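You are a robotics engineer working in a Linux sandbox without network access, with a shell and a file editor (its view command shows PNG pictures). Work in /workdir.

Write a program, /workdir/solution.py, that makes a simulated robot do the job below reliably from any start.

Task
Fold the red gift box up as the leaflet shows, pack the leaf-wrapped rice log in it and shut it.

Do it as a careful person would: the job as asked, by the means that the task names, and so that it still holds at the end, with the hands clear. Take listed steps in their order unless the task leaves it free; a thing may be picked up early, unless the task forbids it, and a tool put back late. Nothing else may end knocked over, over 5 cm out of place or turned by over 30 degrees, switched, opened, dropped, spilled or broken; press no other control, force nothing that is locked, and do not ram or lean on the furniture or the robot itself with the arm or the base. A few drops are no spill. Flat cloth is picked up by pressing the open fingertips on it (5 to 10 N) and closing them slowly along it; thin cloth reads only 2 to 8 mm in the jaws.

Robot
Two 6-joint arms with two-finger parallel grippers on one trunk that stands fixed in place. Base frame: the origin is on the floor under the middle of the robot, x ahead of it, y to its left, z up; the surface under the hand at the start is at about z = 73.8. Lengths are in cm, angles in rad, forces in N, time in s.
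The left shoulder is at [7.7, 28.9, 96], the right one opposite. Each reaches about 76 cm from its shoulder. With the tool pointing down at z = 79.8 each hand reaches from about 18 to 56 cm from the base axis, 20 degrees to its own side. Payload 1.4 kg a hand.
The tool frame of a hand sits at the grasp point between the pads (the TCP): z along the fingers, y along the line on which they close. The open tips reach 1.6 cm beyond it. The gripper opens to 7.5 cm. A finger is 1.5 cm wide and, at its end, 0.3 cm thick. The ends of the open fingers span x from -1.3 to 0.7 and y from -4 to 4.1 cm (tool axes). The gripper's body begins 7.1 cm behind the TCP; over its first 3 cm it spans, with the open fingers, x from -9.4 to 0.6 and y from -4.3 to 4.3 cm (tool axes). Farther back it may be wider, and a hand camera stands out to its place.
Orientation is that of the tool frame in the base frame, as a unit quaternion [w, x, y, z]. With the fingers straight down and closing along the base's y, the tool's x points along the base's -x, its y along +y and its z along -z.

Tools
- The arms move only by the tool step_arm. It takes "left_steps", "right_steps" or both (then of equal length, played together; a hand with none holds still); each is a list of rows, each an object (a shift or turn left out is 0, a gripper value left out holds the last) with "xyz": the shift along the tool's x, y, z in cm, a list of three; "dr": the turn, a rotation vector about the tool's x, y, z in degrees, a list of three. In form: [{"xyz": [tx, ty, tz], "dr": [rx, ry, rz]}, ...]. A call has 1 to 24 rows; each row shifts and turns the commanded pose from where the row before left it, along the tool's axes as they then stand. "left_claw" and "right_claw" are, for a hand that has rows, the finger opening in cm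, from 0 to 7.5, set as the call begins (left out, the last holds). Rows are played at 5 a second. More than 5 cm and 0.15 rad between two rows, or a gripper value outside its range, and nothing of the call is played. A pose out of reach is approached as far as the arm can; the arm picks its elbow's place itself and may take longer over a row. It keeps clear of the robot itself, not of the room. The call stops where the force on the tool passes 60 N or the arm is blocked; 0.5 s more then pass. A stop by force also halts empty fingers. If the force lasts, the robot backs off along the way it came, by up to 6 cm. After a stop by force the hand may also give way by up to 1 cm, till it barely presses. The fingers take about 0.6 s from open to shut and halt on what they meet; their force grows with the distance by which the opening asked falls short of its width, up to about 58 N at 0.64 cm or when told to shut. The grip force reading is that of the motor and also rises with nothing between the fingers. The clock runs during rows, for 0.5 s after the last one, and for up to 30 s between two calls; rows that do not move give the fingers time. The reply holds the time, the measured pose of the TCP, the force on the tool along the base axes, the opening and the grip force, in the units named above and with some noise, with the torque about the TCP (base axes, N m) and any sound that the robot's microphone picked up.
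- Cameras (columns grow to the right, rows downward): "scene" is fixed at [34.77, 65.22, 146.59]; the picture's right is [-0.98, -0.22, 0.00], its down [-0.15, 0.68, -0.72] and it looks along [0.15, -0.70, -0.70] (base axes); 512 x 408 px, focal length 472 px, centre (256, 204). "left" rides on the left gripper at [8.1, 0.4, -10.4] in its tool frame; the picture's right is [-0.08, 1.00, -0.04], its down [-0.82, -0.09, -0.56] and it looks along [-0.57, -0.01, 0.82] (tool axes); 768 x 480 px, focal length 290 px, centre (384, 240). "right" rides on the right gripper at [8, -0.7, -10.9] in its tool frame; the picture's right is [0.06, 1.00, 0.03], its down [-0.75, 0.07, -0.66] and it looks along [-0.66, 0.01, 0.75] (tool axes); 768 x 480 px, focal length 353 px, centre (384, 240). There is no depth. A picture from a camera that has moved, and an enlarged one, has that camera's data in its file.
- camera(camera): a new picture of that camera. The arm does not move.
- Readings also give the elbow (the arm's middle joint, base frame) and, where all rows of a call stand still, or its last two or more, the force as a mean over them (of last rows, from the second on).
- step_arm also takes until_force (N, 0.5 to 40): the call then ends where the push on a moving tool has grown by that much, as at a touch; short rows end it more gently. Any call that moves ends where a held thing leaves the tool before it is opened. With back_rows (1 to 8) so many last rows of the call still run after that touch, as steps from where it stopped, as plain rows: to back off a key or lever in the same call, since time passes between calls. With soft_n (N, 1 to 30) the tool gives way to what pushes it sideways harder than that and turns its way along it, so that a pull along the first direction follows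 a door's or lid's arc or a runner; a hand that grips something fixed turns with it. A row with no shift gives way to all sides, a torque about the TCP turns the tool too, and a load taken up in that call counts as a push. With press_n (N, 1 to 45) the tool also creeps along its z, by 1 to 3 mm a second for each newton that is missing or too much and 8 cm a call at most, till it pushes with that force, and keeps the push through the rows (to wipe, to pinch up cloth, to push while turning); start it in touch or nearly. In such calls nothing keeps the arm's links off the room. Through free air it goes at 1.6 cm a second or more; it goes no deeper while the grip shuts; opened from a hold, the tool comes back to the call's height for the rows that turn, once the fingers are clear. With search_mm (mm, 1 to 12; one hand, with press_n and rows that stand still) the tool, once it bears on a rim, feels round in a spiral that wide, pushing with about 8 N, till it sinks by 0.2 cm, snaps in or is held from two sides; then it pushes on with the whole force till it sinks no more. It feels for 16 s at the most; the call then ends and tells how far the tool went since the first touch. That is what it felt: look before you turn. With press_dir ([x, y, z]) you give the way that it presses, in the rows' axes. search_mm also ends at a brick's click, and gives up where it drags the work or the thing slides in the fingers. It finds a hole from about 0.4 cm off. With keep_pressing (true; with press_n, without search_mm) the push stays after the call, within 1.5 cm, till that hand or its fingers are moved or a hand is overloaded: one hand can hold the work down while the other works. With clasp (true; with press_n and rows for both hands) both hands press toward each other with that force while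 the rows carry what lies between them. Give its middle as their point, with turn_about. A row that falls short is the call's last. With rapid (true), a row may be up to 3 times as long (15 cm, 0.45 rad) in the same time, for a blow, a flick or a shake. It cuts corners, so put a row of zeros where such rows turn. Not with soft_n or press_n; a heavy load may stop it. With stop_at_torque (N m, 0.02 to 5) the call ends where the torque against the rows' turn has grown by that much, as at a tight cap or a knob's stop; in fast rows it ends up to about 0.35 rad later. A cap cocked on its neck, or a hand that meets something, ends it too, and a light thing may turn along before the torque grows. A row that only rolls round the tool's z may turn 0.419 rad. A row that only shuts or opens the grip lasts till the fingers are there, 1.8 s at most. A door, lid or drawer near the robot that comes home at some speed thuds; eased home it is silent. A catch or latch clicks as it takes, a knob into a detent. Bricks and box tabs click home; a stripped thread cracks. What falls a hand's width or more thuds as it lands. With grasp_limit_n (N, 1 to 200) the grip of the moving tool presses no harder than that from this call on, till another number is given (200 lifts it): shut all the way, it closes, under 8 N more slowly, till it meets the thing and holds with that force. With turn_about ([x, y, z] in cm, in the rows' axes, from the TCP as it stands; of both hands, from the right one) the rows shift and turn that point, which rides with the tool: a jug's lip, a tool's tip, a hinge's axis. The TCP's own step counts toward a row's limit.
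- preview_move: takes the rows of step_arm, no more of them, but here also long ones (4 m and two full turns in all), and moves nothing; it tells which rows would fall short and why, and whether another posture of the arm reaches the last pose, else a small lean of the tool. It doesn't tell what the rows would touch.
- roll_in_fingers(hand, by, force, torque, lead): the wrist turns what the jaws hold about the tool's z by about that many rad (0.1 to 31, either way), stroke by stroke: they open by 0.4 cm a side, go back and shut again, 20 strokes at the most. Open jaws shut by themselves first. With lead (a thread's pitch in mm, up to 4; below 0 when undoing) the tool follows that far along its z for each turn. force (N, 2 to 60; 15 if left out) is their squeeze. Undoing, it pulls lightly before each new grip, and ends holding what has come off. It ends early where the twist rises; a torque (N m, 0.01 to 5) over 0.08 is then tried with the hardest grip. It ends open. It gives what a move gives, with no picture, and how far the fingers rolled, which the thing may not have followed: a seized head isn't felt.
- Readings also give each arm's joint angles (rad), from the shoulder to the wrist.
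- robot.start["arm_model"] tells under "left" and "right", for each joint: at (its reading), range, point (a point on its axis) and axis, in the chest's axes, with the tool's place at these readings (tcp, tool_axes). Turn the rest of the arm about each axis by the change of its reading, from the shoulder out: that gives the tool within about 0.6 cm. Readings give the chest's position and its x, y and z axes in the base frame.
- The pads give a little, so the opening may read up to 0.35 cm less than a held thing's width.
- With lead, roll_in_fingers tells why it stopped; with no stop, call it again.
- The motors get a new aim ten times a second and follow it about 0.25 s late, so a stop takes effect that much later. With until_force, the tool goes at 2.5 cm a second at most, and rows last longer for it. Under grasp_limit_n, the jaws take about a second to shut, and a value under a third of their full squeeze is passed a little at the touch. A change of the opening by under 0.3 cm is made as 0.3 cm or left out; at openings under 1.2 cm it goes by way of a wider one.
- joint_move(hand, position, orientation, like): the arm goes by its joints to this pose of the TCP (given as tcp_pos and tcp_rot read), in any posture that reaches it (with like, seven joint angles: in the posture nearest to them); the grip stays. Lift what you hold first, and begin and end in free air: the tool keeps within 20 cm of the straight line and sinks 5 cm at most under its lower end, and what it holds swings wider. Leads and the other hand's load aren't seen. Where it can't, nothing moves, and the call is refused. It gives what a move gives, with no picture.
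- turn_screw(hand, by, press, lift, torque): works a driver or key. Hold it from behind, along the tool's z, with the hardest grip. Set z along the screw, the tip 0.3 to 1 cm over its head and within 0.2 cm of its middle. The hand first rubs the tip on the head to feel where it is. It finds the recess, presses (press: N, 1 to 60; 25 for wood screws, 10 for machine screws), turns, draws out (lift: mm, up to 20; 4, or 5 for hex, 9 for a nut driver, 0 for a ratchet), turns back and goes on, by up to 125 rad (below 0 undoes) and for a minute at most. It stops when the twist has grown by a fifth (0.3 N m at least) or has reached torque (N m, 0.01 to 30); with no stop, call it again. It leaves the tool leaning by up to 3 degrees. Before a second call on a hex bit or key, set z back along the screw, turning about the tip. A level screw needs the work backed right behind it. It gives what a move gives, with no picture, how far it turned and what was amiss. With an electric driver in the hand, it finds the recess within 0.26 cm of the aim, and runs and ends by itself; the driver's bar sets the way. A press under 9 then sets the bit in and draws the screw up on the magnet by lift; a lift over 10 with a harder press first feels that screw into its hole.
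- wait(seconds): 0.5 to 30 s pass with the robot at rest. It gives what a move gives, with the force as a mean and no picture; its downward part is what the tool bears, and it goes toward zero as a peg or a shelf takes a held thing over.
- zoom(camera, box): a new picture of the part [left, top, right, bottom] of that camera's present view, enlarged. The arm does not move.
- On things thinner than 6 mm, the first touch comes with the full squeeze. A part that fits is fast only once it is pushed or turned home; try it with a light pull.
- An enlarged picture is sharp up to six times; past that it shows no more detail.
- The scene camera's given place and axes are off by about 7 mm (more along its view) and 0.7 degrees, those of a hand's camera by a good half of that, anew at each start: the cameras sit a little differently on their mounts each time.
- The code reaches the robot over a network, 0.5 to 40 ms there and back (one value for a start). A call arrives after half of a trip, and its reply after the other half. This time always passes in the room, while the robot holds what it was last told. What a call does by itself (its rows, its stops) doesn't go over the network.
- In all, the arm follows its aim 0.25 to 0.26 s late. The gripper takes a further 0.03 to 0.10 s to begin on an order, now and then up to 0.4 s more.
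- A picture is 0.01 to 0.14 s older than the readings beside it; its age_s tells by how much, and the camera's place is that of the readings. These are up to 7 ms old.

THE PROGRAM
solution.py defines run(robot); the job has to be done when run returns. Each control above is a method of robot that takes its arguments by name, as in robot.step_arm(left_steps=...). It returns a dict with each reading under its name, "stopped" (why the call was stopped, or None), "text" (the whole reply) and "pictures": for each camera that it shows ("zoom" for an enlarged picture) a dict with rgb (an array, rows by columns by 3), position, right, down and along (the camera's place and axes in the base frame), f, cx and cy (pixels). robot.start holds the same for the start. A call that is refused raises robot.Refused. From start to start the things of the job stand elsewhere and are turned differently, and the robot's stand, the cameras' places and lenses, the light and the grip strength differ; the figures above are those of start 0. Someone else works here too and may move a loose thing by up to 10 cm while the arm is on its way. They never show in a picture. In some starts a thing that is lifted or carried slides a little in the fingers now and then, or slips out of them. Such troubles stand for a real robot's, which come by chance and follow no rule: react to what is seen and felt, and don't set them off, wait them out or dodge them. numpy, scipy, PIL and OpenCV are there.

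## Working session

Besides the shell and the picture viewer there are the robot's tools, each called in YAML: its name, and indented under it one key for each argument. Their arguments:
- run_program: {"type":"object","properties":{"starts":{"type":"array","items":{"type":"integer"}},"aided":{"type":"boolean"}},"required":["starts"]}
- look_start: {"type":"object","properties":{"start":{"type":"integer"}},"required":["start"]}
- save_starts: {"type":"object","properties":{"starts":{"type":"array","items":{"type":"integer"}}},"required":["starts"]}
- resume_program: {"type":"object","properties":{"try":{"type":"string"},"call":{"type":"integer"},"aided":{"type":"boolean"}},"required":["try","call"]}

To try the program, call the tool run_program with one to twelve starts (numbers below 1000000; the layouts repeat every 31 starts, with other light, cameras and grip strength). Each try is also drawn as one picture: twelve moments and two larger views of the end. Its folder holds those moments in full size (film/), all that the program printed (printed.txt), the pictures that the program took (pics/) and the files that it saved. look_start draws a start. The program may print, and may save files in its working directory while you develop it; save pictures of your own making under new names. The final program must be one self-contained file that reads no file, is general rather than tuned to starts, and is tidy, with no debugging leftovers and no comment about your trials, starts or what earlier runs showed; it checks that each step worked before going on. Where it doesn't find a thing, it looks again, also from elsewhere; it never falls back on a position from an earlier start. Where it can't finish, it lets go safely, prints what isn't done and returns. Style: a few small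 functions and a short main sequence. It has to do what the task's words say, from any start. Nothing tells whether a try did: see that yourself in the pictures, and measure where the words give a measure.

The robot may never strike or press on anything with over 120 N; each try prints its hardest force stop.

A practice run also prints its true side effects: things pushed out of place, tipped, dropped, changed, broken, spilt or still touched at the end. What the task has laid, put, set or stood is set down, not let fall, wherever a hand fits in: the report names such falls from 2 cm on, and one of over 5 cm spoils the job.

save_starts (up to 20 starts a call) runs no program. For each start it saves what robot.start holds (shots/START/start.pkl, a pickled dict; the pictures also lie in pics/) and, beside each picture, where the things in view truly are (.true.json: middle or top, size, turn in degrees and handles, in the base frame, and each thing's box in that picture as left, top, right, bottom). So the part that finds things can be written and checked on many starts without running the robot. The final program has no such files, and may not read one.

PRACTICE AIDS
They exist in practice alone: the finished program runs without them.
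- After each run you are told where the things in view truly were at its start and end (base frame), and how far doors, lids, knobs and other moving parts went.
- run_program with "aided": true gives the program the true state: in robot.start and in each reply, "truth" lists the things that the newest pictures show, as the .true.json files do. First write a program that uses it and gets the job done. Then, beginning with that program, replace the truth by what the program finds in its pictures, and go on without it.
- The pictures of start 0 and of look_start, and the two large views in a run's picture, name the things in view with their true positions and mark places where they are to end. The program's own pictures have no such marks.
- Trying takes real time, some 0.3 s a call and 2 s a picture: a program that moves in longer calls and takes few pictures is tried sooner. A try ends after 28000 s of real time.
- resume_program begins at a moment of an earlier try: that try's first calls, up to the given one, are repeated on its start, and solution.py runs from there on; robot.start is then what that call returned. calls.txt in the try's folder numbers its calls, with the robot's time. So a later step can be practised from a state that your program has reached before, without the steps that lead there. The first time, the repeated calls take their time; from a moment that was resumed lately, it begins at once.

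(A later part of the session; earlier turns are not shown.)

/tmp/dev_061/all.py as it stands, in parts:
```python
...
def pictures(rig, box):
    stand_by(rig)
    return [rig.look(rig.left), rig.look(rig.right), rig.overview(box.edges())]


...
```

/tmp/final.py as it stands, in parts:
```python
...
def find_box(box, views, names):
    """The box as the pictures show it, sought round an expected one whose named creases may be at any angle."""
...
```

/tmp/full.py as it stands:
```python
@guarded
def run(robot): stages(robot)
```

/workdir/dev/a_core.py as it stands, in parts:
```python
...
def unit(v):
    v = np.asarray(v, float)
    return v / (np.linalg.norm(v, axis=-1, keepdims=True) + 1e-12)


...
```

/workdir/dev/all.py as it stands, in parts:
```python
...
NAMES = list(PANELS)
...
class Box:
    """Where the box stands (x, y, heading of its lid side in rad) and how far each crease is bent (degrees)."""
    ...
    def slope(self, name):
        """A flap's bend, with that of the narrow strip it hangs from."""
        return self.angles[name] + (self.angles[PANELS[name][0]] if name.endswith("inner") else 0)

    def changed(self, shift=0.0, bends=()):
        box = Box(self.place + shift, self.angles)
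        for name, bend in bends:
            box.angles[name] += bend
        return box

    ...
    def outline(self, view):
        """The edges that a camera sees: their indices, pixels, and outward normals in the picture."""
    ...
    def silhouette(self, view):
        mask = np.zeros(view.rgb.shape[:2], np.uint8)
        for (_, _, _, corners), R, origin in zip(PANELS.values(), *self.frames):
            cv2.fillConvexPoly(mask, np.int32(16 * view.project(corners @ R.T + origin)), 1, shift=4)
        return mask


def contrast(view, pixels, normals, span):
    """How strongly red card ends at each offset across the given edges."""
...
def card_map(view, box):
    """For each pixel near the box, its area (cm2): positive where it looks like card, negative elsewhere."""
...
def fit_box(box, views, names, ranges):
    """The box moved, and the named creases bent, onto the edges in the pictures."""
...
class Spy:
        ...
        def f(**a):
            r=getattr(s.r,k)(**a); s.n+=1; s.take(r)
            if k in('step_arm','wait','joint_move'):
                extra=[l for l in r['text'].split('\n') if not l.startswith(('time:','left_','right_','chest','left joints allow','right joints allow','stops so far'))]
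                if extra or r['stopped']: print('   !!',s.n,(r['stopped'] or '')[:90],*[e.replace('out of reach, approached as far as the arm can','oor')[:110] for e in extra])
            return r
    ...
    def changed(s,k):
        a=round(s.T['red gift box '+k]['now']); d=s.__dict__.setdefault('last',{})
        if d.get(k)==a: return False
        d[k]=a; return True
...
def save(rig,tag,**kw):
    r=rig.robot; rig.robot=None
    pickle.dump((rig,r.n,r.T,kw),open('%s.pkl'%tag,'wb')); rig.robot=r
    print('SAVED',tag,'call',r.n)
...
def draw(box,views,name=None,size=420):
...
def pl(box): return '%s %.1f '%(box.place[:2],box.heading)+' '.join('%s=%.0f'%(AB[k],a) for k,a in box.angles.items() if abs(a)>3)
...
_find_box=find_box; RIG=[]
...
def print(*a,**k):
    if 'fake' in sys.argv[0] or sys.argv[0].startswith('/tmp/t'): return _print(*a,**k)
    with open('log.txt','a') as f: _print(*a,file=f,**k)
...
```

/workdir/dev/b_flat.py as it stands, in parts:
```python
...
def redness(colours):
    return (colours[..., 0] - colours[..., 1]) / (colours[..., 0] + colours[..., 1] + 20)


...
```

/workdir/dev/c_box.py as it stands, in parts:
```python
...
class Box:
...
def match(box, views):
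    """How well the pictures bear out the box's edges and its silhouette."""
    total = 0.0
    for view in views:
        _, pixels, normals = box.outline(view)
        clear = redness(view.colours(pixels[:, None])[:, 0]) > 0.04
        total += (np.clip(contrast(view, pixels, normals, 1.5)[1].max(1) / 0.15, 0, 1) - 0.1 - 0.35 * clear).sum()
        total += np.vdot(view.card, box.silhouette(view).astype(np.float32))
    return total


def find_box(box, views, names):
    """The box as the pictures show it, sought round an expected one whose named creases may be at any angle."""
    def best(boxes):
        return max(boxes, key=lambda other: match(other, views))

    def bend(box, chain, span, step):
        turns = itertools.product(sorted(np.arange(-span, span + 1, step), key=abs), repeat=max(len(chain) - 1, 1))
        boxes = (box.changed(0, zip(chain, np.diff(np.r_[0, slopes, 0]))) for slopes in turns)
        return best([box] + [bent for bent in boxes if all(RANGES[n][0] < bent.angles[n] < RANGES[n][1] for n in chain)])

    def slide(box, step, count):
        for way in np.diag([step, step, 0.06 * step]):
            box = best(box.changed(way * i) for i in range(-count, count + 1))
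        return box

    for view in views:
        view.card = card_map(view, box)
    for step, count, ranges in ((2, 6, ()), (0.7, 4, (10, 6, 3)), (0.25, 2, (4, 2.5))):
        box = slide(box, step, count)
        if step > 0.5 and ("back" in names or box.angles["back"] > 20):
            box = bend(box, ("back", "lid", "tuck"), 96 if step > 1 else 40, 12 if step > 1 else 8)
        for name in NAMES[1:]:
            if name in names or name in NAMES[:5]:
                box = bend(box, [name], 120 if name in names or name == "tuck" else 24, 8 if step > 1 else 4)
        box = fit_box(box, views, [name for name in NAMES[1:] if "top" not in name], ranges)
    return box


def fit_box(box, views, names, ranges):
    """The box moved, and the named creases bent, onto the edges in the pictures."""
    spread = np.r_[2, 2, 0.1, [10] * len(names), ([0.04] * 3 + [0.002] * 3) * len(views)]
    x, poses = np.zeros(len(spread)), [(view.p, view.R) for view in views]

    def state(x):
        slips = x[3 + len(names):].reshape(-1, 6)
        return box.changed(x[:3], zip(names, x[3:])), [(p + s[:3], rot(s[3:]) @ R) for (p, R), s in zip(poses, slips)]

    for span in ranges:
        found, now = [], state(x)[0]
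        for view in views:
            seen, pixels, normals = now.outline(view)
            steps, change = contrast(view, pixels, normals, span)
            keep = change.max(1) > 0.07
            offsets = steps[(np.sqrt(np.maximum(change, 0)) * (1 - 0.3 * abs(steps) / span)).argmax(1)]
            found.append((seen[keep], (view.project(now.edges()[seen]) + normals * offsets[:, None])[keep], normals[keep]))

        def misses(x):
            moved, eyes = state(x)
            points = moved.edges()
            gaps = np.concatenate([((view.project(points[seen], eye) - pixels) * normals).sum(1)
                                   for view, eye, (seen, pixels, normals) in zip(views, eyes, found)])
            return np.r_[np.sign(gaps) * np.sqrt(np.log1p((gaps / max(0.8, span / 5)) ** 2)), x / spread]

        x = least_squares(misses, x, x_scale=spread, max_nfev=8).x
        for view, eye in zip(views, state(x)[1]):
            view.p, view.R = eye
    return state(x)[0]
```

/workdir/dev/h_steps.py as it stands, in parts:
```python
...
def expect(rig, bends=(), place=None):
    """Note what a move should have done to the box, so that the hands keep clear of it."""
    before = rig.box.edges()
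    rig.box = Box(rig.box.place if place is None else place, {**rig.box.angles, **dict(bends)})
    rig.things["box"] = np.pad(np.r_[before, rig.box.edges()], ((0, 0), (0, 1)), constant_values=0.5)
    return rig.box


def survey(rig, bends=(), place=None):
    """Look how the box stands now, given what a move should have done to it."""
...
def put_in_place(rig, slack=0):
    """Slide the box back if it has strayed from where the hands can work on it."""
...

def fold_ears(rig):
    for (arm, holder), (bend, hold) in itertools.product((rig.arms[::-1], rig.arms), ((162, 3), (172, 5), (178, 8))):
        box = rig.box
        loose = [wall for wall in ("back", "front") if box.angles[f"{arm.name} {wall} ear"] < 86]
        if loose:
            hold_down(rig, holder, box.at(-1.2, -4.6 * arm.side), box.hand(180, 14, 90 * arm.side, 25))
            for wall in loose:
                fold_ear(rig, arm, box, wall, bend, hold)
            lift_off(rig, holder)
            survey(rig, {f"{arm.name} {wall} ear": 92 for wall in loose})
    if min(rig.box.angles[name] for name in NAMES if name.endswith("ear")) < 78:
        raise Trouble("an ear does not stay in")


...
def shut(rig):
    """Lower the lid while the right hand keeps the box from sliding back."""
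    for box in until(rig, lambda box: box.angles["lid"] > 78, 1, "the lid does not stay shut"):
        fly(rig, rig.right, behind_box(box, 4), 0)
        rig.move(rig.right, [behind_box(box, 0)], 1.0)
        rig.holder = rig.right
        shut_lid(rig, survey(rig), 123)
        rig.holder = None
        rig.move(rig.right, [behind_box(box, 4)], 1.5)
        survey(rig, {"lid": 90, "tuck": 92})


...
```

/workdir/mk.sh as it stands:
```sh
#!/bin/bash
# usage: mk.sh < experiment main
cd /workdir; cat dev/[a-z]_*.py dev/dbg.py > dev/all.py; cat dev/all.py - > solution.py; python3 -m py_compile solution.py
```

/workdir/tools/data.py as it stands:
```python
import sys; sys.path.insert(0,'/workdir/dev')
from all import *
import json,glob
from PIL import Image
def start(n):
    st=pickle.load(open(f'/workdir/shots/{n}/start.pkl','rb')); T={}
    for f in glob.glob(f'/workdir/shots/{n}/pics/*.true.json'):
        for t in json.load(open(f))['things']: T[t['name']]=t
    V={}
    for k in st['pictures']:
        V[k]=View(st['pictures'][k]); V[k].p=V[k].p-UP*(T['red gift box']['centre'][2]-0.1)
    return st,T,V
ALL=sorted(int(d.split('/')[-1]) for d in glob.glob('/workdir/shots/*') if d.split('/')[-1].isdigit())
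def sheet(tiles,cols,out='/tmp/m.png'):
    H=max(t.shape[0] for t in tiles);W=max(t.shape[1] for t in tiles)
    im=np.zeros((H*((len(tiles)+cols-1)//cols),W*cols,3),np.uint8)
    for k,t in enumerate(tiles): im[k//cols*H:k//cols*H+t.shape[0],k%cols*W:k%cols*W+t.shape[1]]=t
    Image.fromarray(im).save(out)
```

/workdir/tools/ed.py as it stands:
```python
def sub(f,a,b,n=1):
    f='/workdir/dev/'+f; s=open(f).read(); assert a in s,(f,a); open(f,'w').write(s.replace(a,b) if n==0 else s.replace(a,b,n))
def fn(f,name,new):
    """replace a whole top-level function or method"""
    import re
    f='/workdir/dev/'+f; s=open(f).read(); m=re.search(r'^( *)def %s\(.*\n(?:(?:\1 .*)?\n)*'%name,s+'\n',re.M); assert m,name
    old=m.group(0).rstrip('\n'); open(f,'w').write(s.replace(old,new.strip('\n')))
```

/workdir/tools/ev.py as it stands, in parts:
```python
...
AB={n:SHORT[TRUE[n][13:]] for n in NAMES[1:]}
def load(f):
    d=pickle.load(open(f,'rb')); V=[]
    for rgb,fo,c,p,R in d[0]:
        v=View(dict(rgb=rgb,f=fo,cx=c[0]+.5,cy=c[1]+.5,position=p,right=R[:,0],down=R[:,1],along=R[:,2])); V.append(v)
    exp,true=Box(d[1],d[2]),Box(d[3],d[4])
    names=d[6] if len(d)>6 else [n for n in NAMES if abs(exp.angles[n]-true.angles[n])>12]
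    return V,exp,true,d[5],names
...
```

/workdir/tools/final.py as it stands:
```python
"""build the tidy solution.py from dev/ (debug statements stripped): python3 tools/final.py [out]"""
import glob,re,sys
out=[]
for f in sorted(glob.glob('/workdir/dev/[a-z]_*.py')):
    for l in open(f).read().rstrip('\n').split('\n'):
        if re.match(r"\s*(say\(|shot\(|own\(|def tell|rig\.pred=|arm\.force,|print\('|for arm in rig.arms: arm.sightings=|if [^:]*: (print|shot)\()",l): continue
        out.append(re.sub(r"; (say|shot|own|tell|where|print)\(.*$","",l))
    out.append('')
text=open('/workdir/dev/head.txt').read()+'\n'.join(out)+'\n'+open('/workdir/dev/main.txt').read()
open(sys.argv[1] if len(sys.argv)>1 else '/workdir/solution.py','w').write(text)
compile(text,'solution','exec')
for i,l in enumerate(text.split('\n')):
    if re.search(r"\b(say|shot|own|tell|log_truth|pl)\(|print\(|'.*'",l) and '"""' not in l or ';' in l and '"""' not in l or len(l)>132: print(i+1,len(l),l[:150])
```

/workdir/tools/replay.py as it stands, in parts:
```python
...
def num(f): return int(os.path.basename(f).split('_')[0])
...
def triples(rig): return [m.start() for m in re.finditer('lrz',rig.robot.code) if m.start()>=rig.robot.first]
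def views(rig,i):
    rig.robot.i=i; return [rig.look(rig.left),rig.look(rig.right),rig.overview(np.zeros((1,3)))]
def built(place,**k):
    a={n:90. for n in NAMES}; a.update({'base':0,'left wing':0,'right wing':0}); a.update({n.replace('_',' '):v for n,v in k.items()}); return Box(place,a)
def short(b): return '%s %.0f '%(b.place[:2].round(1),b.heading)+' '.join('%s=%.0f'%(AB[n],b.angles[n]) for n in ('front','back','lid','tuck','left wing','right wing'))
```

View /tmp/m.png

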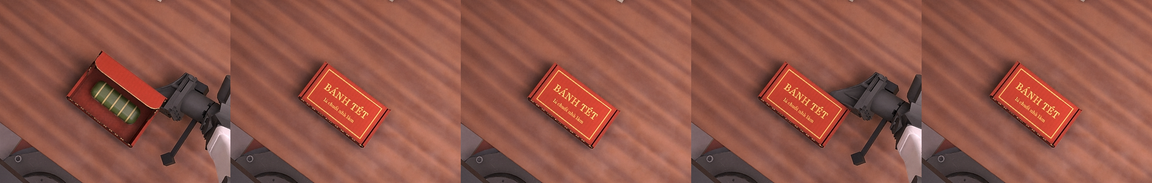

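```bash
cd /workdir && cat tools/ev.py; ls runs/10[78]_*/sv*.pkl | wc -l; ls runs/09[01]_*/sv*.pkl | wc -l; cat runs/10[78]_*/log.txt | grep -o "survey.*}" | grep -o "{.*}" | tr -d '{}' | tr ' ' '\n' | grep -v '?' | grep : | python3 -c "
import sys,collections
d=collections.defaultdict(list)
for l in sys.stdin:
    n,r=l.strip().split(':'); a,b=map(float,r.split('>')); d[n].append((a,b))
for n,v in d.items(): print(n,len(v),' '.join('%.0f>%.0f'%x for x in v if abs(x[0]-x[1])>9))
"; cat runs/10[78]_*/log.txt | grep -c OFF
```

```text
import os; os.environ['OMP_NUM_THREADS']=os.environ['OPENBLAS_NUM_THREADS']='1'
import sys; sys.path.insert(0,'/workdir/tools'); A=sys.argv[1:]; sys.argv=['/tmp/t']
from data import *
import all as S
cv2.setNumThreads(1)
AB={n:SHORT[TRUE[n][13:]] for n in NAMES[1:]}
def load(f):
    d=pickle.load(open(f,'rb')); V=[]
    for rgb,fo,c,p,R in d[0]:
        v=View(dict(rgb=rgb,f=fo,cx=c[0]+.5,cy=c[1]+.5,position=p,right=R[:,0],down=R[:,1],along=R[:,2])); V.append(v)
    exp,true=Box(d[1],d[2]),Box(d[3],d[4])
    names=d[6] if len(d)>6 else [n for n in NAMES if abs(exp.angles[n]-true.angles[n])>12]
    return V,exp,true,d[5],names
def one(f):
    V,exp,true,fresh,names=load(f); t=time.process_time()
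    box=find_box(exp,V,names); t=time.process_time()-t; m=match(box,V)
    V2=load(f)[0]; ref=fit_box(true,V2,[],(8,5,3))
    for a,b in zip(V,V2): b.card=a.card
    e=(box.place-ref.place); e[2]=np.degrees((e[2]+np.pi)%(2*np.pi)-np.pi)
    bad=' '.join('%s%s %.0f>%.0f'%(AB[n],'' if n in fresh else '?',true.slope(n),box.slope(n)) for n in NAMES[1:] if 'top' not in n and abs(box.slope(n)-true.slope(n))>(3 if n in fresh else 6))
    return f,t,m,match(ref,V2),e,bad
if __name__=='__main__':
    import multiprocessing as mp
    F=sorted((f for a in A for f in glob.glob('/workdir/runs/%s*/sv*.pkl'%a)),key=lambda f:(f[:f.rindex('/')],int(f[f.rindex('sv')+2:-4]))); T=[];M=[]
    for f,t,m,mt,e,bad in mp.Pool(2).imap(one,F):
        T.append(t);M.append(m)
        if bad or abs(e/[1,1,3]).max()>0.25: print(f[14:-4],'%.0f/%.0f'%(m,mt),e.round(1),bad,flush=True)
    print(len(F),'samples, cpu',np.mean(T),'match',np.percentile(M,[0,10,50,100]))
586
753
lid 13 91>75 91>76 92>76 92>80
tuck 50 11>27 88>118 88>118 13>23 13>24 13>23 64>117 88>119 11>22 63>115 11>24 11>23 88>118 88>118 12>22
wR 10 95>105 95>83 95>74 95>68
F 8 90>100 86>98
oL 13 
iL 60 179>130 179>132 180>135 180>142 179>122 179>123 179>132 179>140 179>145 179>147 179>136 179>145 179>189 179>194 179>191
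eFR 2 90>80
iR 63 16>26 179>195 179>122 179>127 179>128 179>166 179>93 179>86 179>126 179>158 179>158 179>158 179>160 179>190 179>191 179>191 179>190 179>189 179>90 179>190 179>190 179>90
oR 10 
wL 11 0>15 97>82 97>83 97>84 97>76 97>81
B 16 7>-6 7>-5 7>-6 7>-4 7>-3 7>-3
eBL 4 
eBR 4 88>100
eFL 5 -12>-2
2
```

```bash
cd /workdir && cat > /tmp/t3.py <<'E'
import sys; sys.argv=['x']; sys.path.insert(0,'/workdir/tools')
from ev import *
import builtins; print=builtins.print
def con(view,pixels,normals,span,along):
    steps=np.arange(-span-2.5,span+2.6,0.5); t=normals[:,::-1]*[-1,1]
    colours=np.mean([view.colours((pixels+a*t)[:,None]+normals[:,None]*steps[:,None]) for a in along],0)
    tone=np.log(colours+25)
    change=np.linalg.norm(tone[:,3:-7]-tone[:,7:-3],axis=2)+1.5*(redness(colours[:,3:-7])-redness(colours[:,7:-3]))
    return (np.nan_to_num(change)*(redness(colours[:,:-10])>0.24)*(redness(colours[:,10:])>0.04)).max(1)
rng=np.random.default_rng(0)
for d in sorted(glob.glob('/workdir/runs/10[78]_*')):
    F=sorted(glob.glob(d+'/sv*.pkl'),key=lambda f:int(f[f.rindex('sv')+2:-4]))
    if len(F)<20: continue
    V,exp,true,fresh,names=load(F[-3]); ref=fit_box(true,V,[],(8,5,3)); out=d[-11:]
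    for v in V[::2]:
        seen,px,n=ref.outline(v); m=cv2.erode(ref.silhouette(v),np.ones((9,9))); inner=m[px[:,1].astype(int),px[:,0].astype(int)]>0
        for p in px: cv2.circle(m,(int(p[0]),int(p[1])),7,0,-1)
        P=np.argwhere(m&(redness(v.smooth)>0.2))[:,::-1].astype(float); P=P[rng.integers(len(P),size=500)]; N=unit(rng.normal(size=P.shape))
        for al in ((0,),(-2,0,2)):
            out+=' | bg %s edge %s'%(np.percentile(con(v,P,N,1.5,al),[50,90]).round(2),np.percentile(con(v,px[inner],n[inner],1.5,al),[25,50,75]).round(2))
    print(out.replace('0.','.'))
E
python3 /tmp/t3.py
```

```text
107_start12 | bg [.06 .11] edge [.2  .32 .61] | bg [.05 .08] edge [.19 .31 .61] | bg [.07 .14] edge [.   .21 .67] | bg [.05 .11] edge [.   .21 .63]
107_start16 | bg [.09 .18] edge [.2  .41 .89] | bg [.07 .13] edge [.18 .38 .87] | bg [.04 .12] edge [.19 .43 1.2 ] | bg [.03 .1 ] edge [.18 .43 1.22]
107_start20 | bg [.04 .09] edge [.38 .56 .74] | bg [.03 .07] edge [.37 .52 .75] | bg [.07 .13] edge [.41 .53 .69] | bg [.05 .1 ] edge [.41 .51 .67]
107_start22 | bg [.05 .11] edge [.2  .43 .99] | bg [.04 .09] edge [.2  .39 .94] | bg [.04 .09] edge [.31 .69 1.08] | bg [.03 .07] edge [.3  .65 1.03]
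107_start23 | bg [.06 .1 ] edge [.26 .38 .71] | bg [.04 .09] edge [.25 .35 .74] | bg [.06 .13] edge [.23 .42 1.06] | bg [.05 .11] edge [.22 .42 1.04]
107_start24 | bg [.07 .13] edge [.33 .51 .71] | bg [.05 .1 ] edge [.33 .51 .7 ] | bg [.04 .1 ] edge [.34 .76 1.08] | bg [.03 .09] edge [.32 .78 1.09]
107_start25 | bg [.07 .14] edge [.21 .36 .69] | bg [.05 .1 ] edge [.18 .31 .63] | bg [.06 .13] edge [.21 .55 .99] | bg [.05 .11] edge [.2  .54 .97]
107_start27 | bg [.05 .61] edge [.62 .75 .91] | bg [.05 .45] edge [.52 .72 .88] | bg [.04 .77] edge [.99 1.11 1.27] | bg [.04 .54] edge [1.   1.18 1.26]
108_start20 | bg [.07 .13] edge [.13 .35 .6 ] | bg [.05 .1 ] edge [.11 .32 .6 ] | bg [.11 .21] edge [.07 .46 .96] | bg [.08 .15] edge [.09 .46 .95]
108_start26 | bg [.07 .15] edge [.09 .36 .63] | bg [.06 .11] edge [.09 .32 .58] | bg [.11 .26] edge [.29 .62 1.31] | bg [.08 .22] edge [.29 .58 1.3 ]
108_start28 | bg [.07 .13] edge [.14 .32 .65] | bg [.05 .1 ] edge [.15 .3  .67] | bg [.04 .1 ] edge [.39 .7  1.15] | bg [.03 .09] edge [.38 .69 1.08]
108_start29 | bg [.09 .19] edge [.12 .34 .67] | bg [.07 .14] edge [.1  .33 .66] | bg [.06 .15] edge [.22 .45 1.01] | bg [.05 .14] edge [.22 .45 .99]
108_start30 | bg [.07 .14] edge [.17 .45 .73] | bg [.05 .11] edge [.18 .42 .7 ] | bg [.03 .1 ] edge [.38 .73 1.3 ] | bg [.03 .09] edge [.39 .81 1.3 ]
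108_start39 | bg [.04 .07] edge [.17 .3  .54] | bg [.03 .07] edge [.17 .29 .52] | bg [.04 .1 ] edge [.18 .55 .96] | bg [.03 .09] edge [.17 .51 .96]
/108_start7 | bg [.05 .12] edge [.18 .36 .76] | bg [.04 .11] edge [.14 .35 .77] | bg [.05 .1 ] edge [.36 1.   1.28] | bg [.04 .08] edge [.34 1.07 1.28]
/108_start9 | bg [.05 .09] edge [.07 .25 .53] | bg [.04 .07] edge [.07 .22 .53] | bg [.06 .14] edge [.23 .54 1.03] | bg [.04 .12] edge [.23 .59 1.04]
```

```bash
cd /workdir && cat > tools/ev2.py <<'E'
"""python3 tools/ev2.py tag a b k lam globs.. : score variants on recorded surveys -> /tmp/ev_tag.pkl"""
import sys; ARG=sys.argv[1:]; sys.argv=['x']; sys.path.insert(0,'/workdir/tools')
from ev import *
import builtins,collections; print=builtins.print
def report(tag,only=None,lim=6):
    R=pickle.load(open('/tmp/ev_%s.pkl'%tag,'rb')); R=[r for r in R if not only or r[0] in only]; d=collections.defaultdict(list); off=[]
    for f,box,true,fresh,e in R:
        if abs(e/[1,1,3]).max()>0.4: off.append(f[14:-4].replace('_start','_').replace('/sv','/'))
        for n in NAMES[1:]:
            s=n.split()[0]
            if 'top' in n or (s in('left','right') and 'wing' not in n and 'outer' not in n and true.angles[s+' outer']>80) or (true.angles['lid']>80 and (n=='tuck' or 'wing' in n)): continue
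            if n in fresh: d[AB[n].rstrip('LR')].append((true.slope(n),box.slope(n)))
    print(tag,len(R),'off',len(off),*off[:6])
    for n,v in d.items():
        v=np.array(v); e=abs(v[:,0]-v[:,1]); print('  %s rms %.1f >3:%d >6:%d'%(n,np.sqrt((e**2).mean()),(e>3).sum(),(e>6).sum()),*['%.0f>%.0f'%tuple(v[i]) for i in np.argsort(-e)[:4] if e[i]>lim],end=';')
    print()
def one(f):
    V,exp,true,fresh,names=load(f); EXP[0]=exp
    box=S._find_box(exp,V,names); ref=fit_box(true,load(f)[0],[],(8,5,3)); e=box.place-ref.place; e[2]=np.degrees((e[2]+np.pi)%(2*np.pi)-np.pi)
    return f,box,true,fresh,e
EXP=[None]
def variant(a,b,k,lam):
    def match(box,views):
        total=-lam*sum(abs(box.angles[n]-EXP[0].angles[n]) for n in NAMES)
        for view in views:
            _,pixels,normals=box.outline(view); clear=redness(view.colours(pixels[:,None])[:,0])>0.04
            total+=(np.interp(contrast(view,pixels,normals,1.5)[1].max(1),[a,b],[0,1])-0.1-k*clear).sum()+np.vdot(view.card,box.silhouette(view).astype(np.float32))
        return total
    S.match=match
if __name__=='__main__':
    import multiprocessing as mp
    if ARG[1]!='-': variant(*map(float,ARG[1].split(',')))
    F=[f for a in ARG[3:] for d in sorted(glob.glob('/workdir/runs/%s*'%a)) for f in eval('F'+ARG[2],{'F':sorted(glob.glob(d+'/sv*.pkl'),key=lambda f:int(f[f.rindex('sv')+2:-4]))})]
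    pickle.dump(mp.Pool(2).map(one,F,4),open('/tmp/ev_%s.pkl'%ARG[0],'wb')); report(ARG[0])
E
time python3 tools/ev2.py old - '[-6:]' 107 108; python3 tools/ev2.py a 0.08,0.26,0.25,0 '[-6:]' 107 108
```

```text
old 96 off 3 107_20/615 107_27/909 107_27/920
  F rms 2.8 >3:10 >6:3 90>100 89>97 89>97;  B rms 2.5 >3:6 >6:4 91>100 91>100 91>99 91>98;  lid rms 3.5 >3:10 >6:5 91>75 92>76 91>76 92>80;  tuck rms 9.1 >3:34 >6:6 64>117 63>115 12>21 13>20;  o rms 4.0 >3:94 >6:21 90>99 90>98 90>98 90>98;  w rms 2.3 >3:22 >6:1 0>15;
a 96 off 2 107_20/615 107_27/920
  F rms 2.5 >3:9 >6:1 90>98;  B rms 2.6 >3:6 >6:4 91>100 91>101 91>100 91>85;  lid rms 3.7 >3:12 >6:9 91>74 92>75 92>76 91>81;  tuck rms 2.7 >3:23 >6:1 10>3;  o rms 4.0 >3:97 >6:19 90>99 90>98 90>98 90>98;  w rms 2.1 >3:18 >6:1 0>11;
real	2m30.799s
user	4m47.410s
sys	0m1.002s
```

```bash
cd /workdir && cat > /tmp/t4.py <<'E'
import sys; sys.argv=['x']; sys.path.insert(0,'/workdir/tools')
from ev2 import *
R=[r for r in pickle.load(open('/tmp/ev_a.pkl','rb')) if r[2].angles['lid']>80]; variant(.08,.26,.25,0); ims=[]
for f,box,true,fresh,e in R:
    V,exp,true,fresh,names=load(f); EXP[0]=exp; ref=fit_box(Box(box.place,{**dict.fromkeys(NAMES,90.),'base':0}),V,[],(8,5,3))
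    for v in V: v.card=card_map(v,ref)
    print(f[14:-9],'B%.0f lid%.0f t%.0f'%(box.angles['back'],box.angles['lid'],box.angles['tuck']),'%.0f/%.0f'%(S.match(box,V),S.match(ref,V)),[round(S.match(ref.changed(0,[('lid',-d)]),V)-S.match(ref,V)) for d in (5,10,15,20,25,30,40,60,90)])
    if box.angles['lid']<78 and not ims: ims=[draw(box,V,size=300),draw(ref,V,size=300)]
W=max(i.shape[1] for i in ims); cv2.imwrite('/tmp/m.png',np.vstack([np.pad(i,((0,0),(0,W-i.shape[1]),(0,0))) for i in ims])[...,::-1])
E
python3 /tmp/t4.py
```

```text
107_start12/ B91 lid93 t118 756/751 [12, -36, -139, -148, -179, -169, -125, -268, -484]
107_start16/ B90 lid84 t116 993/1035 [12, -96, -196, -219, -269, -254, -153, -281, -549]
107_start22/ B91 lid92 t85 1009/968 [-6, -124, -238, -231, -293, -278, -228, -354, -563]
107_start23/ B92 lid88 t88 980/989 [23, -70, -191, -202, -247, -226, -213, -346, -581]
107_start24/ B90 lid85 t88 1039/1063 [29, -88, -177, -184, -218, -200, -178, -309, -561]
107_start25/ B90 lid85 t118 1034/1051 [2, -127, -213, -240, -301, -294, -221, -321, -534]
107_start27/ B101 lid74 t96 777/940 [-26, -112, -217, -231, -250, -255, -207, -309, -548]
107_start27/ B97 lid81 t121 860/933 [-25, -112, -218, -229, -246, -249, -209, -309, -550]
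107_start27/ B91 lid91 t87 891/890 [-52, -122, -178, -218, -261, -326, -354, -422, -569]
107_start27/ B100 lid76 t95 760/943 [-27, -110, -213, -227, -243, -268, -225, -321, -560]
107_start27/ B100 lid75 t95 776/946 [-27, -109, -214, -224, -243, -267, -225, -319, -559]
107_start27/ B93 lid89 t88 824/929 [-5, -103, -209, -221, -230, -231, -209, -317, -555]
108_start20/ B91 lid92 t115 942/951 [15, -45, -193, -208, -252, -263, -185, -358, -637]
108_start26/ B91 lid93 t88 977/1018 [16, -87, -179, -205, -216, -201, -169, -331, -589]
108_start28/ B92 lid91 t122 1045/1036 [-17, -114, -236, -249, -278, -290, -236, -357, -587]
108_start29/ B92 lid89 t119 929/943 [24, -80, -170, -184, -241, -207, -141, -274, -516]
108_start30/ B91 lid93 t118 987/1028 [0, -85, -207, -216, -275, -265, -183, -330, -558]
108_start39/ B91 lid92 t96 999/985 [38, -71, -188, -204, -240, -241, -198, -345, -572]
108_start7/ B95 lid84 t90 801/909 [-27, -87, -255, -274, -278, -290, -246, -360, -557]
108_start9/ B91 lid92 t86 971/997 [28, -87, -193, -214, -259, -238, -188, -355, -563]
```

View /tmp/m.png

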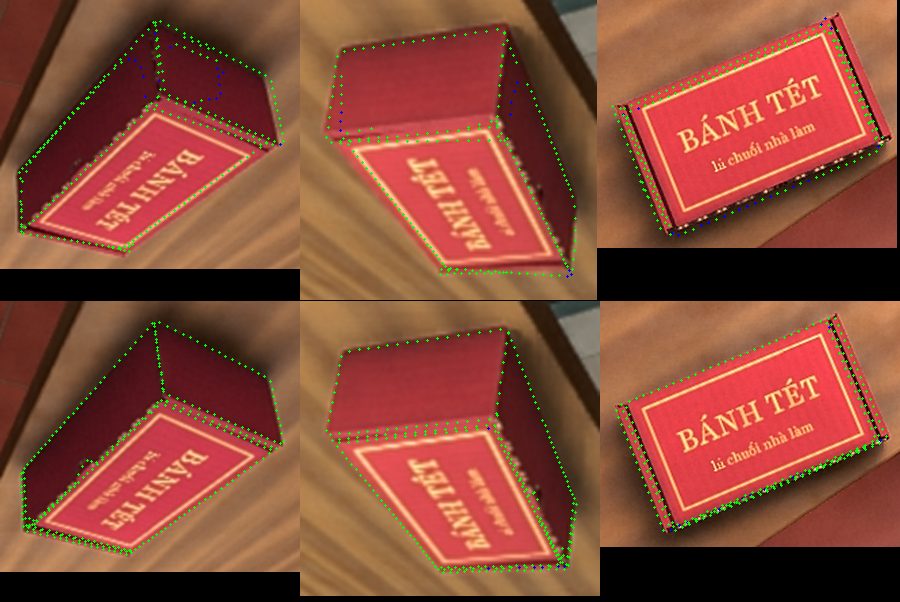

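```bash
cd /workdir && python3 - <<'E'
import sys; sys.path.insert(0,'tools')
from ed import *
sub('c_box.py','''(np.clip(contrast(view, pixels, normals, 1.5)[1].max(1) / 0.15, 0, 1) - 0.1 - 0.35 * clear).sum()''','''(np.interp(contrast(view, pixels, normals, 1.5)[1].max(1), [0.08, 0.26], [0, 1]) - 0.1 - 0.25 * clear).sum()''')
sub('c_box.py','''    for view in views:
        view.card = card_map(view, box)
''','''    expected, creases = box, [name for name in NAMES[1:] if "top" not in name]
    for view in views:
        view.card = card_map(view, box)
''')
sub('c_box.py','''        box = fit_box(box, views, [name for name in NAMES[1:] if "top" not in name], ranges)
    return box
''','''        box = fit_box(box, views, creases, ranges)
    expected = fit_box(Box(box.place, expected.angles), views, [], (10, 5))
    return best([box, fit_box(expected, views, creases, (4, 2.5))])
''')
sub('h_steps.py','''lambda box: box.angles["lid"] > 78, 1,''','''lambda box: box.angles["back"] + box.angles["lid"] > 170, 1,''')
sub('h_steps.py','''        survey(rig, {"lid": 90, "tuck": 92})''','''        expect(rig, dict.fromkeys(NAMES[1:], 90))
        survey(rig, {"lid": 90})''')
E
./mk.sh < /tmp/full.py; cp bak/110/solution.py solution.py
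cat > /tmp/t5.py <<'E'
import sys; sys.path.insert(0,'/workdir/tools')
from replay import *
from PIL import Image,ImageDraw
S=150; rows=[('111_start640',-27,-15),('111_start627',3,15),('111_start629',3,15)]
im=Image.new('RGB',(S*9,S*4)); n=0
for run,a,b in rows:
    rig=load(run); T=triples(rig)
    for i in T[a:b]:
        p=Image.open(rig.robot.files[i+2]).convert('RGB'); p.thumbnail((S,S)); ImageDraw.Draw(p).text((2,2),'%s %d'%(run[-3:],num(rig.robot.files[i])),fill='yellow'); im.paste(p,(n%9*S,n//9*S)); n+=1
im.save('/tmp/m.png')
E
python3 /tmp/t5.py
```

```text
(no output)
```

View /tmp/m.png

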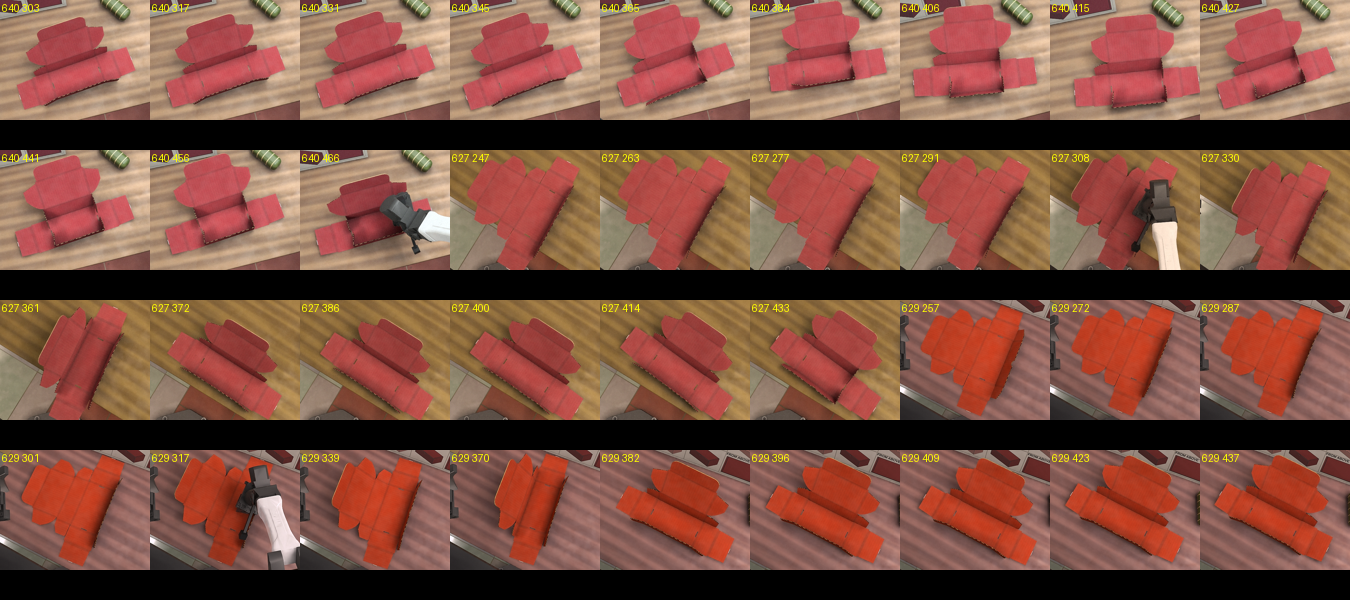

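```bash
cd /workdir && python3 - <<'E'
import sys; sys.path.insert(0,'tools')
from ed import *
sub('h_steps.py','''def fold_ears(rig):
    for (arm, holder), (bend, hold) in itertools.product((rig.arms[::-1], rig.arms), ((162, 3), (172, 5), (178, 8))):
        box = rig.box
''','''def fold_ears(rig):
    """Sweep the four ears in, farther and longer for those that spring back."""
    for (arm, holder), (bend, hold) in itertools.product((rig.arms[::-1], rig.arms), ((162, 3), (172, 5), (178, 8))):
        put_in_place(rig, 3)
        box = rig.box
''')
E
./mk.sh < /tmp/full.py; cp bak/110/solution.py solution.py; head -3 tools/data.py | cut -c1-200; sed -i "1s|'/workdir/dev'|__import__('os').environ.get('DEV','/workdir/dev')|" tools/data.py; head -1 tools/data.py | cut -c1-200
(DEV=/workdir/bak/110/dev python3 tools/ev2.py oldall - '' 107 108 091; python3 tools/ev2.py newall - '' 107 108 091) 2>&1
```

```text
import sys; sys.path.insert(0,'/workdir/dev')
from all import *
import json,glob
import sys; sys.path.insert(0,__import__('os').environ.get('DEV','/workdir/dev'))
Still running in the background as job /tmp/bash_jobs.1000/9173fce15b75 (pid 19316).
```

```bash
sleep 575
```

```text
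(no output)
```

```bash
sleep 575
```

```text
(no output)
```

```bash
sleep 575
```

```text
(no output)
```

```bash
sleep 575
```

```text
(no output)
```

```bash
for i in $(seq 57); do [ -f /tmp/bash_jobs.1000/9173fce15b75/rc ] && break; sleep 10; done; cat /tmp/bash_jobs.1000/9173fce15b75/stdout | tail -n +5
```

```text
oldall 1003 off 17 107_16/383 107_20/615 107_27/909 107_27/920 091_14/722 091_16/589
  F rms 5.8 >3:90 >6:14 89>-4 90>11 90>16 89>29;  B rms 7.8 >3:48 >6:29 89>-17 91>2 91>6 90>131;  lid rms 4.9 >3:82 >6:20 3>80 -26>9 -26>-60 -2>31;  tuck rms 6.1 >3:147 >6:42 62>120 60>118 62>118 64>117;  eF rms 2.4 >3:76 >6:19 90>116 90>114 90>111 90>109;  eB rms 2.6 >3:86 >6:21 87>118 88>116 88>115 90>111;  o rms 2.3 >3:241 >6:41 90>104 90>101 90>99 90>99;  i rms 2.6 >3:197 >6:28 11>24 16>26 -0>8 9>17;  w rms 12.2 >3:162 >6:32 5>144 5>137 5>137 5>136;
newall 1003 off 14 107_23/207 107_27/906 107_27/920 091_14/722 091_16/589 091_16/592
  F rms 5.6 >3:67 >6:12 90>8 90>12 89>21 89>21;  B rms 6.1 >3:31 >6:24 91>2 91>9 90>123 90>123;  lid rms 5.3 >3:54 >6:20 3>95 -26>18 -26>9 4>39;  tuck rms 3.0 >3:95 >6:11 11>-25 16>-5 11>-4 16>2;  eF rms 2.1 >3:58 >6:16 90>111 90>111 90>111 90>109;  eB rms 2.0 >3:74 >6:12 88>116 90>100 89>81 89>82;  o rms 2.0 >3:208 >6:18 90>99 90>98 90>98 90>97;  i rms 2.2 >3:139 >6:21 -0>-9 16>25 -0>-8 -0>-8;  w rms 11.5 >3:125 >6:30 5>139 5>138 5>137 5>136;
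```

```bash
cd /workdir && cat > /tmp/t6.py <<'E'
import sys; sys.argv=['x']; sys.path.insert(0,'/workdir/tools')
from ev2 import *
O,N=(pickle.load(open('/tmp/ev_%s.pkl'%t,'rb')) for t in('oldall','newall'))
ok={r[0] for r in N if '091_start16' not in r[0]}
for t in('oldall','newall'): report(t,ok,9)
for o,n in zip(O,N):
    if n[0] in ok and abs(n[4]/[1,1,3]).max()>0.4: print(n[0][14:-4],o[4].round(1),n[4].round(1),pl(n[1]),'|',pl(n[2]))
print([round(r[1].angles['back']+r[1].angles['lid']) for r in N if r[2].angles['lid']>80])
E
python3 /tmp/t6.py | cut -c1-620
```

```text
oldall 962 off 7 107_16/383 107_20/615 107_27/909 107_27/920 091_14/722 091_18/879
  F rms 2.1 >3:80 >6:6 86>98 90>100;  B rms 2.2 >3:36 >6:19 35>50 7>-6 7>-6 7>-5;  lid rms 2.4 >3:68 >6:9 1>-25 91>75 92>76 91>76;  tuck rms 6.1 >3:136 >6:35 62>120 60>118 62>118 64>117;  eF rms 2.4 >3:75 >6:19 90>116 90>114 90>111 90>109;  eB rms 2.6 >3:86 >6:21 87>118 88>116 88>115 90>111;  o rms 2.3 >3:232 >6:39 90>104 90>101 90>99 90>99;  i rms 2.6 >3:192 >6:28 11>24 16>26;  w rms 1.7 >3:133 >6:4 0>15 -2>-13;
newall 962 off 4 107_23/207 107_27/906 107_27/920 091_14/722
  F rms 2.0 >3:58 >6:4 70>49;  B rms 1.9 >3:21 >6:15 7>-5 7>-5 7>-4 7>-3;  lid rms 1.8 >3:39 >6:7 92>75 91>76 91>81;  tuck rms 2.2 >3:84 >6:4 10>20;  eF rms 2.1 >3:58 >6:16 90>111 90>111 90>111 90>109;  eB rms 2.0 >3:74 >6:12 88>116 90>100;  o rms 2.0 >3:203 >6:16 90>99;  i rms 2.3 >3:137 >6:21;  w rms 1.5 >3:95 >6:2 -2>-13;
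107_start23/sv207 [-0.  0. -0.] [0.  0.4 0. ] [41.98  8.77] 101.3 F=49 B=-3 eFL=4 eBL=-5 oL=-4 iL=4 eBR=-4 | [42.1   7.45] 101.5 F=70 B=7
107_start27/sv906 [ 0.3  0.3 -0.1] [-0.   0.6  0. ] [44.18  2.86] -8.8 F=96 B=92 lid=89 tuck=86 eFL=96 eBL=99 oL=92 tL=106 iL=78 wL=85 eFR=101 eBR=101 oR=94 tR=114 iR=78 wR=73 | [44.42  2.3 ] -8.2 F=89 B=91 lid=92 tuck=88 eFL=89 eBL=90 oL=90 tL=94 iL=86 wL=97 eFR=89 eBR=90 oR=90 tR=95 iR=84 wR=95
107_start27/sv920 [-0.2  0.4  0.1] [-0.2  0.4  0.1] [47.18  2.31] -4.0 F=87 B=93 lid=89 tuck=88 eFL=97 eBL=98 oL=94 tL=106 iL=77 wL=81 eFR=112 eBR=101 oR=98 tR=114 iR=75 wR=86 | [47.6   2.24] -4.7 F=89 B=91 lid=92 tuck=88 eFL=89 eBL=90 oL=90 tL=94 iL=86 wL=97 eFR=89 eBR=90 oR=90 tR=95 iR=84 wR=95
091_start14/sv722 [-0.2  0.5 -0. ] [-0.2  0.4 -0. ] [39.1  2.3] 1.1 F=87 B=94 lid=87 tuck=90 eFL=105 eBL=99 oL=99 tL=70 iL=119 wL=92 eFR=117 eBR=116 oR=97 tR=114 iR=54 wR=97 | [39.43  2.  ] 0.8 F=89 B=91 lid=91 tuck=88 eFL=90 eBL=90 oL=90 tL=91 iL=88 wL=96 eFR=90 eBR=90 oR=90 tR=93 iR=86 wR=96
[184, 182, 183, 182, 182, 181, 182, 178, 175, 181, 176, 182, 182, 175, 183, 182, 183, 180, 179, 182, 182, 174, 184, 181, 181, 182, 181, 181, 183]
```

```bash
cd /workdir && cat > /tmp/t7.py <<'E'
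import sys; sys.argv=['x']; sys.path.insert(0,'/workdir/tools')
from ev2 import *
f='/workdir/runs/107_start23/sv207.pkl'; V,exp,true,fresh,names=load(f); print('exp',pl(exp),names)
fb=S.fit_box
def spy(b,V,n,r):
    o=fb(b,V,n,r); print(r,'in',b.place[:2].round(1),round(b.angles['front']),round(S.match(b,V)),'out',o.place[:2].round(1),round(o.angles['front']),round(S.match(o,V))); return o
S.fit_box=spy; box=S._find_box(exp,V,names)
print([(a,round(S.match(Box(box.place,{**box.angles,'front':a}),V))) for a in range(40,90,5)])
ref=spy(spy(true,V,[],(8,5,3)),V,NAMES[1:5],(4,2.5))
ims=[draw(box,V,size=300),draw(ref,V,size=300)]
W=max(i.shape[1] for i in ims); cv2.imwrite('/tmp/m.png',np.vstack([np.pad(i,((0,0),(0,W-i.shape[1]),(0,0))) for i in ims])[...,::-1])
E
python3 /tmp/t7.py
```

```text
exp [42.17  8.28] 100.6 F=49 wR=3 ['front']
() in [42.2  8.3] 73 2375 out [42.2  8.3] 73 2375
(10, 6, 3) in [42.2  7.6] 81 2510 out [42.   8.1] 79 2735
(4, 2.5) in [42.   8.1] 79 2702 out [41.9  8.4] 79 2742
(10, 5) in [41.9  8.4] 49 2437 out [41.9  8.8] 49 2588
(4, 2.5) in [41.9  8.8] 49 2572 out [42.   8.8] 49 2594
[(40, 2587), (45, 2585), (50, 2596), (55, 2604), (60, 2620), (65, 2640), (70, 2669), (75, 2730), (80, 2758), (85, 2722)]
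(8, 5, 3) in [42.1  7.4] 70 1819 out [42.1  8.8] 70 2373
(4, 2.5) in [42.1  8.8] 70 2367 out [42.1  8.7] 79 2747
```

View /tmp/m.png

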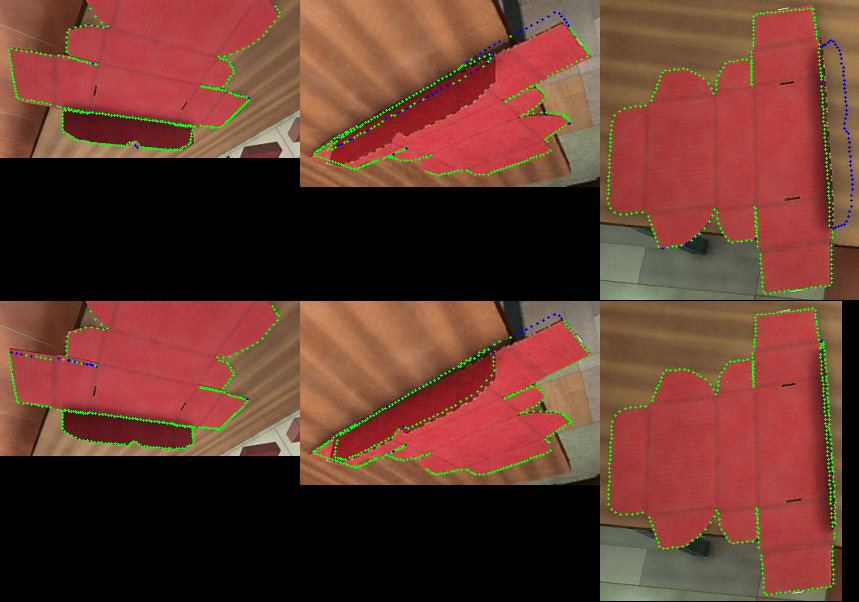

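```bash
cd /workdir && python3 - <<'E'
import sys; sys.path.insert(0,'tools')
from ed import *
sub('c_box.py','''    expected = fit_box(Box(box.place, expected.angles), views, [], (10, 5))
    return best([box, fit_box(expected, views, creases, (4, 2.5))])
''','''    score = match(box, views)
    expected = fit_box(fit_box(Box(box.place, expected.angles), views, [], (10, 5)), views, creases, (4, 2.5))
    return expected if match(expected, views) > score else box
''')
sub('c_box.py','''"""The box moved, and the named creases bent, onto the edges in the pictures."""''','''"""The box moved, and the named creases bent, onto the edges in the pictures. The cameras' poses give a little, too."""''')
E
./mk.sh < /tmp/full.py; cp bak/110/solution.py solution.py
nohup python3 tools/ev2.py newall - '' 107 108 091 > /tmp/ev.out 2>&1 &
sleep 570
```

```text
(no output)
```

```bash
sleep 575
```

```text
(no output)
```

```bash
for i in $(seq 57); do grep -q newall /tmp/ev.out && break; sleep 10; done; head -1 /tmp/ev.out
```

```text
newall 1003 off 13 107_27/906 107_27/920 091_14/722 091_16/589 091_16/592 091_16/605
```

```bash
cd /workdir; for i in $(seq 55); do grep -q newall /tmp/ev.out && break; sleep 10; done; grep -q newall /tmp/ev.out && python3 /tmp/t6.py | sed -n '3,4p;$p' | cut -c1-620
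```

```text
newall 962 off 3 107_27/906 107_27/920 091_14/722
  F rms 1.9 >3:57 >6:4;  B rms 1.9 >3:26 >6:14 7>-6 7>-5 7>-5 7>-4;  lid rms 1.8 >3:49 >6:8 92>75 91>81;  tuck rms 2.2 >3:86 >6:5 10>20;  eF rms 2.1 >3:66 >6:15 90>111 90>111 90>111 90>109;  eB rms 2.0 >3:76 >6:15 88>116 90>100 1>-8;  o rms 2.0 >3:205 >6:18 90>99;  i rms 2.3 >3:152 >6:23;  w rms 1.6 >3:97 >6:2 -2>-13;
[184, 182, 183, 182, 182, 181, 182, 178, 182, 181, 176, 182, 182, 175, 183, 182, 183, 180, 179, 182, 182, 174, 184, 181, 181, 182, 182, 174, 183]
```

```bash
cd /workdir && cat > /tmp/t8.py <<'E'
import sys; sys.path.insert(0,'/workdir/tools')
from replay import *
rig=load('111_start628'); T=triples(rig)
box=built((41.5,3,0),lid=-23,tuck=12)
for i,b in zip(T[-5:],({}, {'lid':-5,'tuck':60},{'left wing':95},None,None)):
    b=box.angles if b is None else b
    box=find_box(Box(box.place,{**box.angles,**b}),views(rig,i),b); print(628,short(box))
for run in ('111_start636','111_start627','111_start647','110_start312'):
    rig=load(run); T=triples(rig); ideal={**dict.fromkeys(NAMES,90.),'base':0}
    for i,tag in ((T[-4 if '636' in run else -1],'truly shut'),(T[-6 if '636' in run else -3],'truly open')):
        print(run,tag,short(find_box(Box((42,3,0),ideal),views(rig,i),{'lid':90})))
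E
python3 /tmp/t8.py; python3 tools/final.py; mkdir -p bak/112; cp -r dev solution.py bak/112/; md5sum solution.py; diff bak/110/solution.py solution.py | grep -c '^[<>]'
```

```text
628 [41.8  2.9] 1 F=87 B=90 lid=-25 tuck=14 wL=-0 wR=0
628 [42.   2.8] 1 F=88 B=90 lid=-10 tuck=67 wL=2 wR=3
628 [41.1  2.5] 1 F=88 B=90 lid=-10 tuck=67 wL=97 wR=2
628 [41.1  2.5] 1 F=88 B=90 lid=-10 tuck=68 wL=97 wR=2
628 [41.1  2.5] 1 F=88 B=90 lid=-10 tuck=68 wL=97 wR=3
111_start636 truly shut [40.5  2.8] 0 F=88 B=90 lid=92 tuck=87 wL=90 wR=90
111_start636 truly open [40.7  2.6] 1 F=87 B=92 lid=-9 tuck=62 wL=90 wR=95
111_start627 truly shut [45.5  3.3] -2 F=87 B=94 lid=86 tuck=89 wL=91 wR=98
111_start627 truly open [46.   3.2] -1 F=89 B=91 lid=-8 tuck=63 wL=100 wR=98
111_start647 truly shut [44.1  2.8] 4 F=87 B=90 lid=94 tuck=85 wL=90 wR=96
111_start647 truly open [44.3  2.6] 4 F=87 B=92 lid=-9 tuck=63 wL=95 wR=95
110_start312 truly shut [41.3  3. ] -2 F=91 B=92 lid=88 tuck=90 wL=90 wR=96
110_start312 truly open [42.2  2.9] 2 F=88 B=92 lid=-9 tuck=65 wL=95 wR=97
5 77 table top. A place is (x, y, heading in rad); bends and leans are in degrees.
253 73             print(f"The {arm.name} arm's aim stays uncertain: {refusal}")
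1683 59             print(f"Trouble in {step.__name__}: {trouble}")
1695 101             print("Not done:", ", ".join(left.__name__.replace("_", " ") for left in STEPS[number:]))
1697 48     print("The box is folded, packed and shut.")
13665215ba064705c98c01bafa2ff2b9  solution.py
18
```

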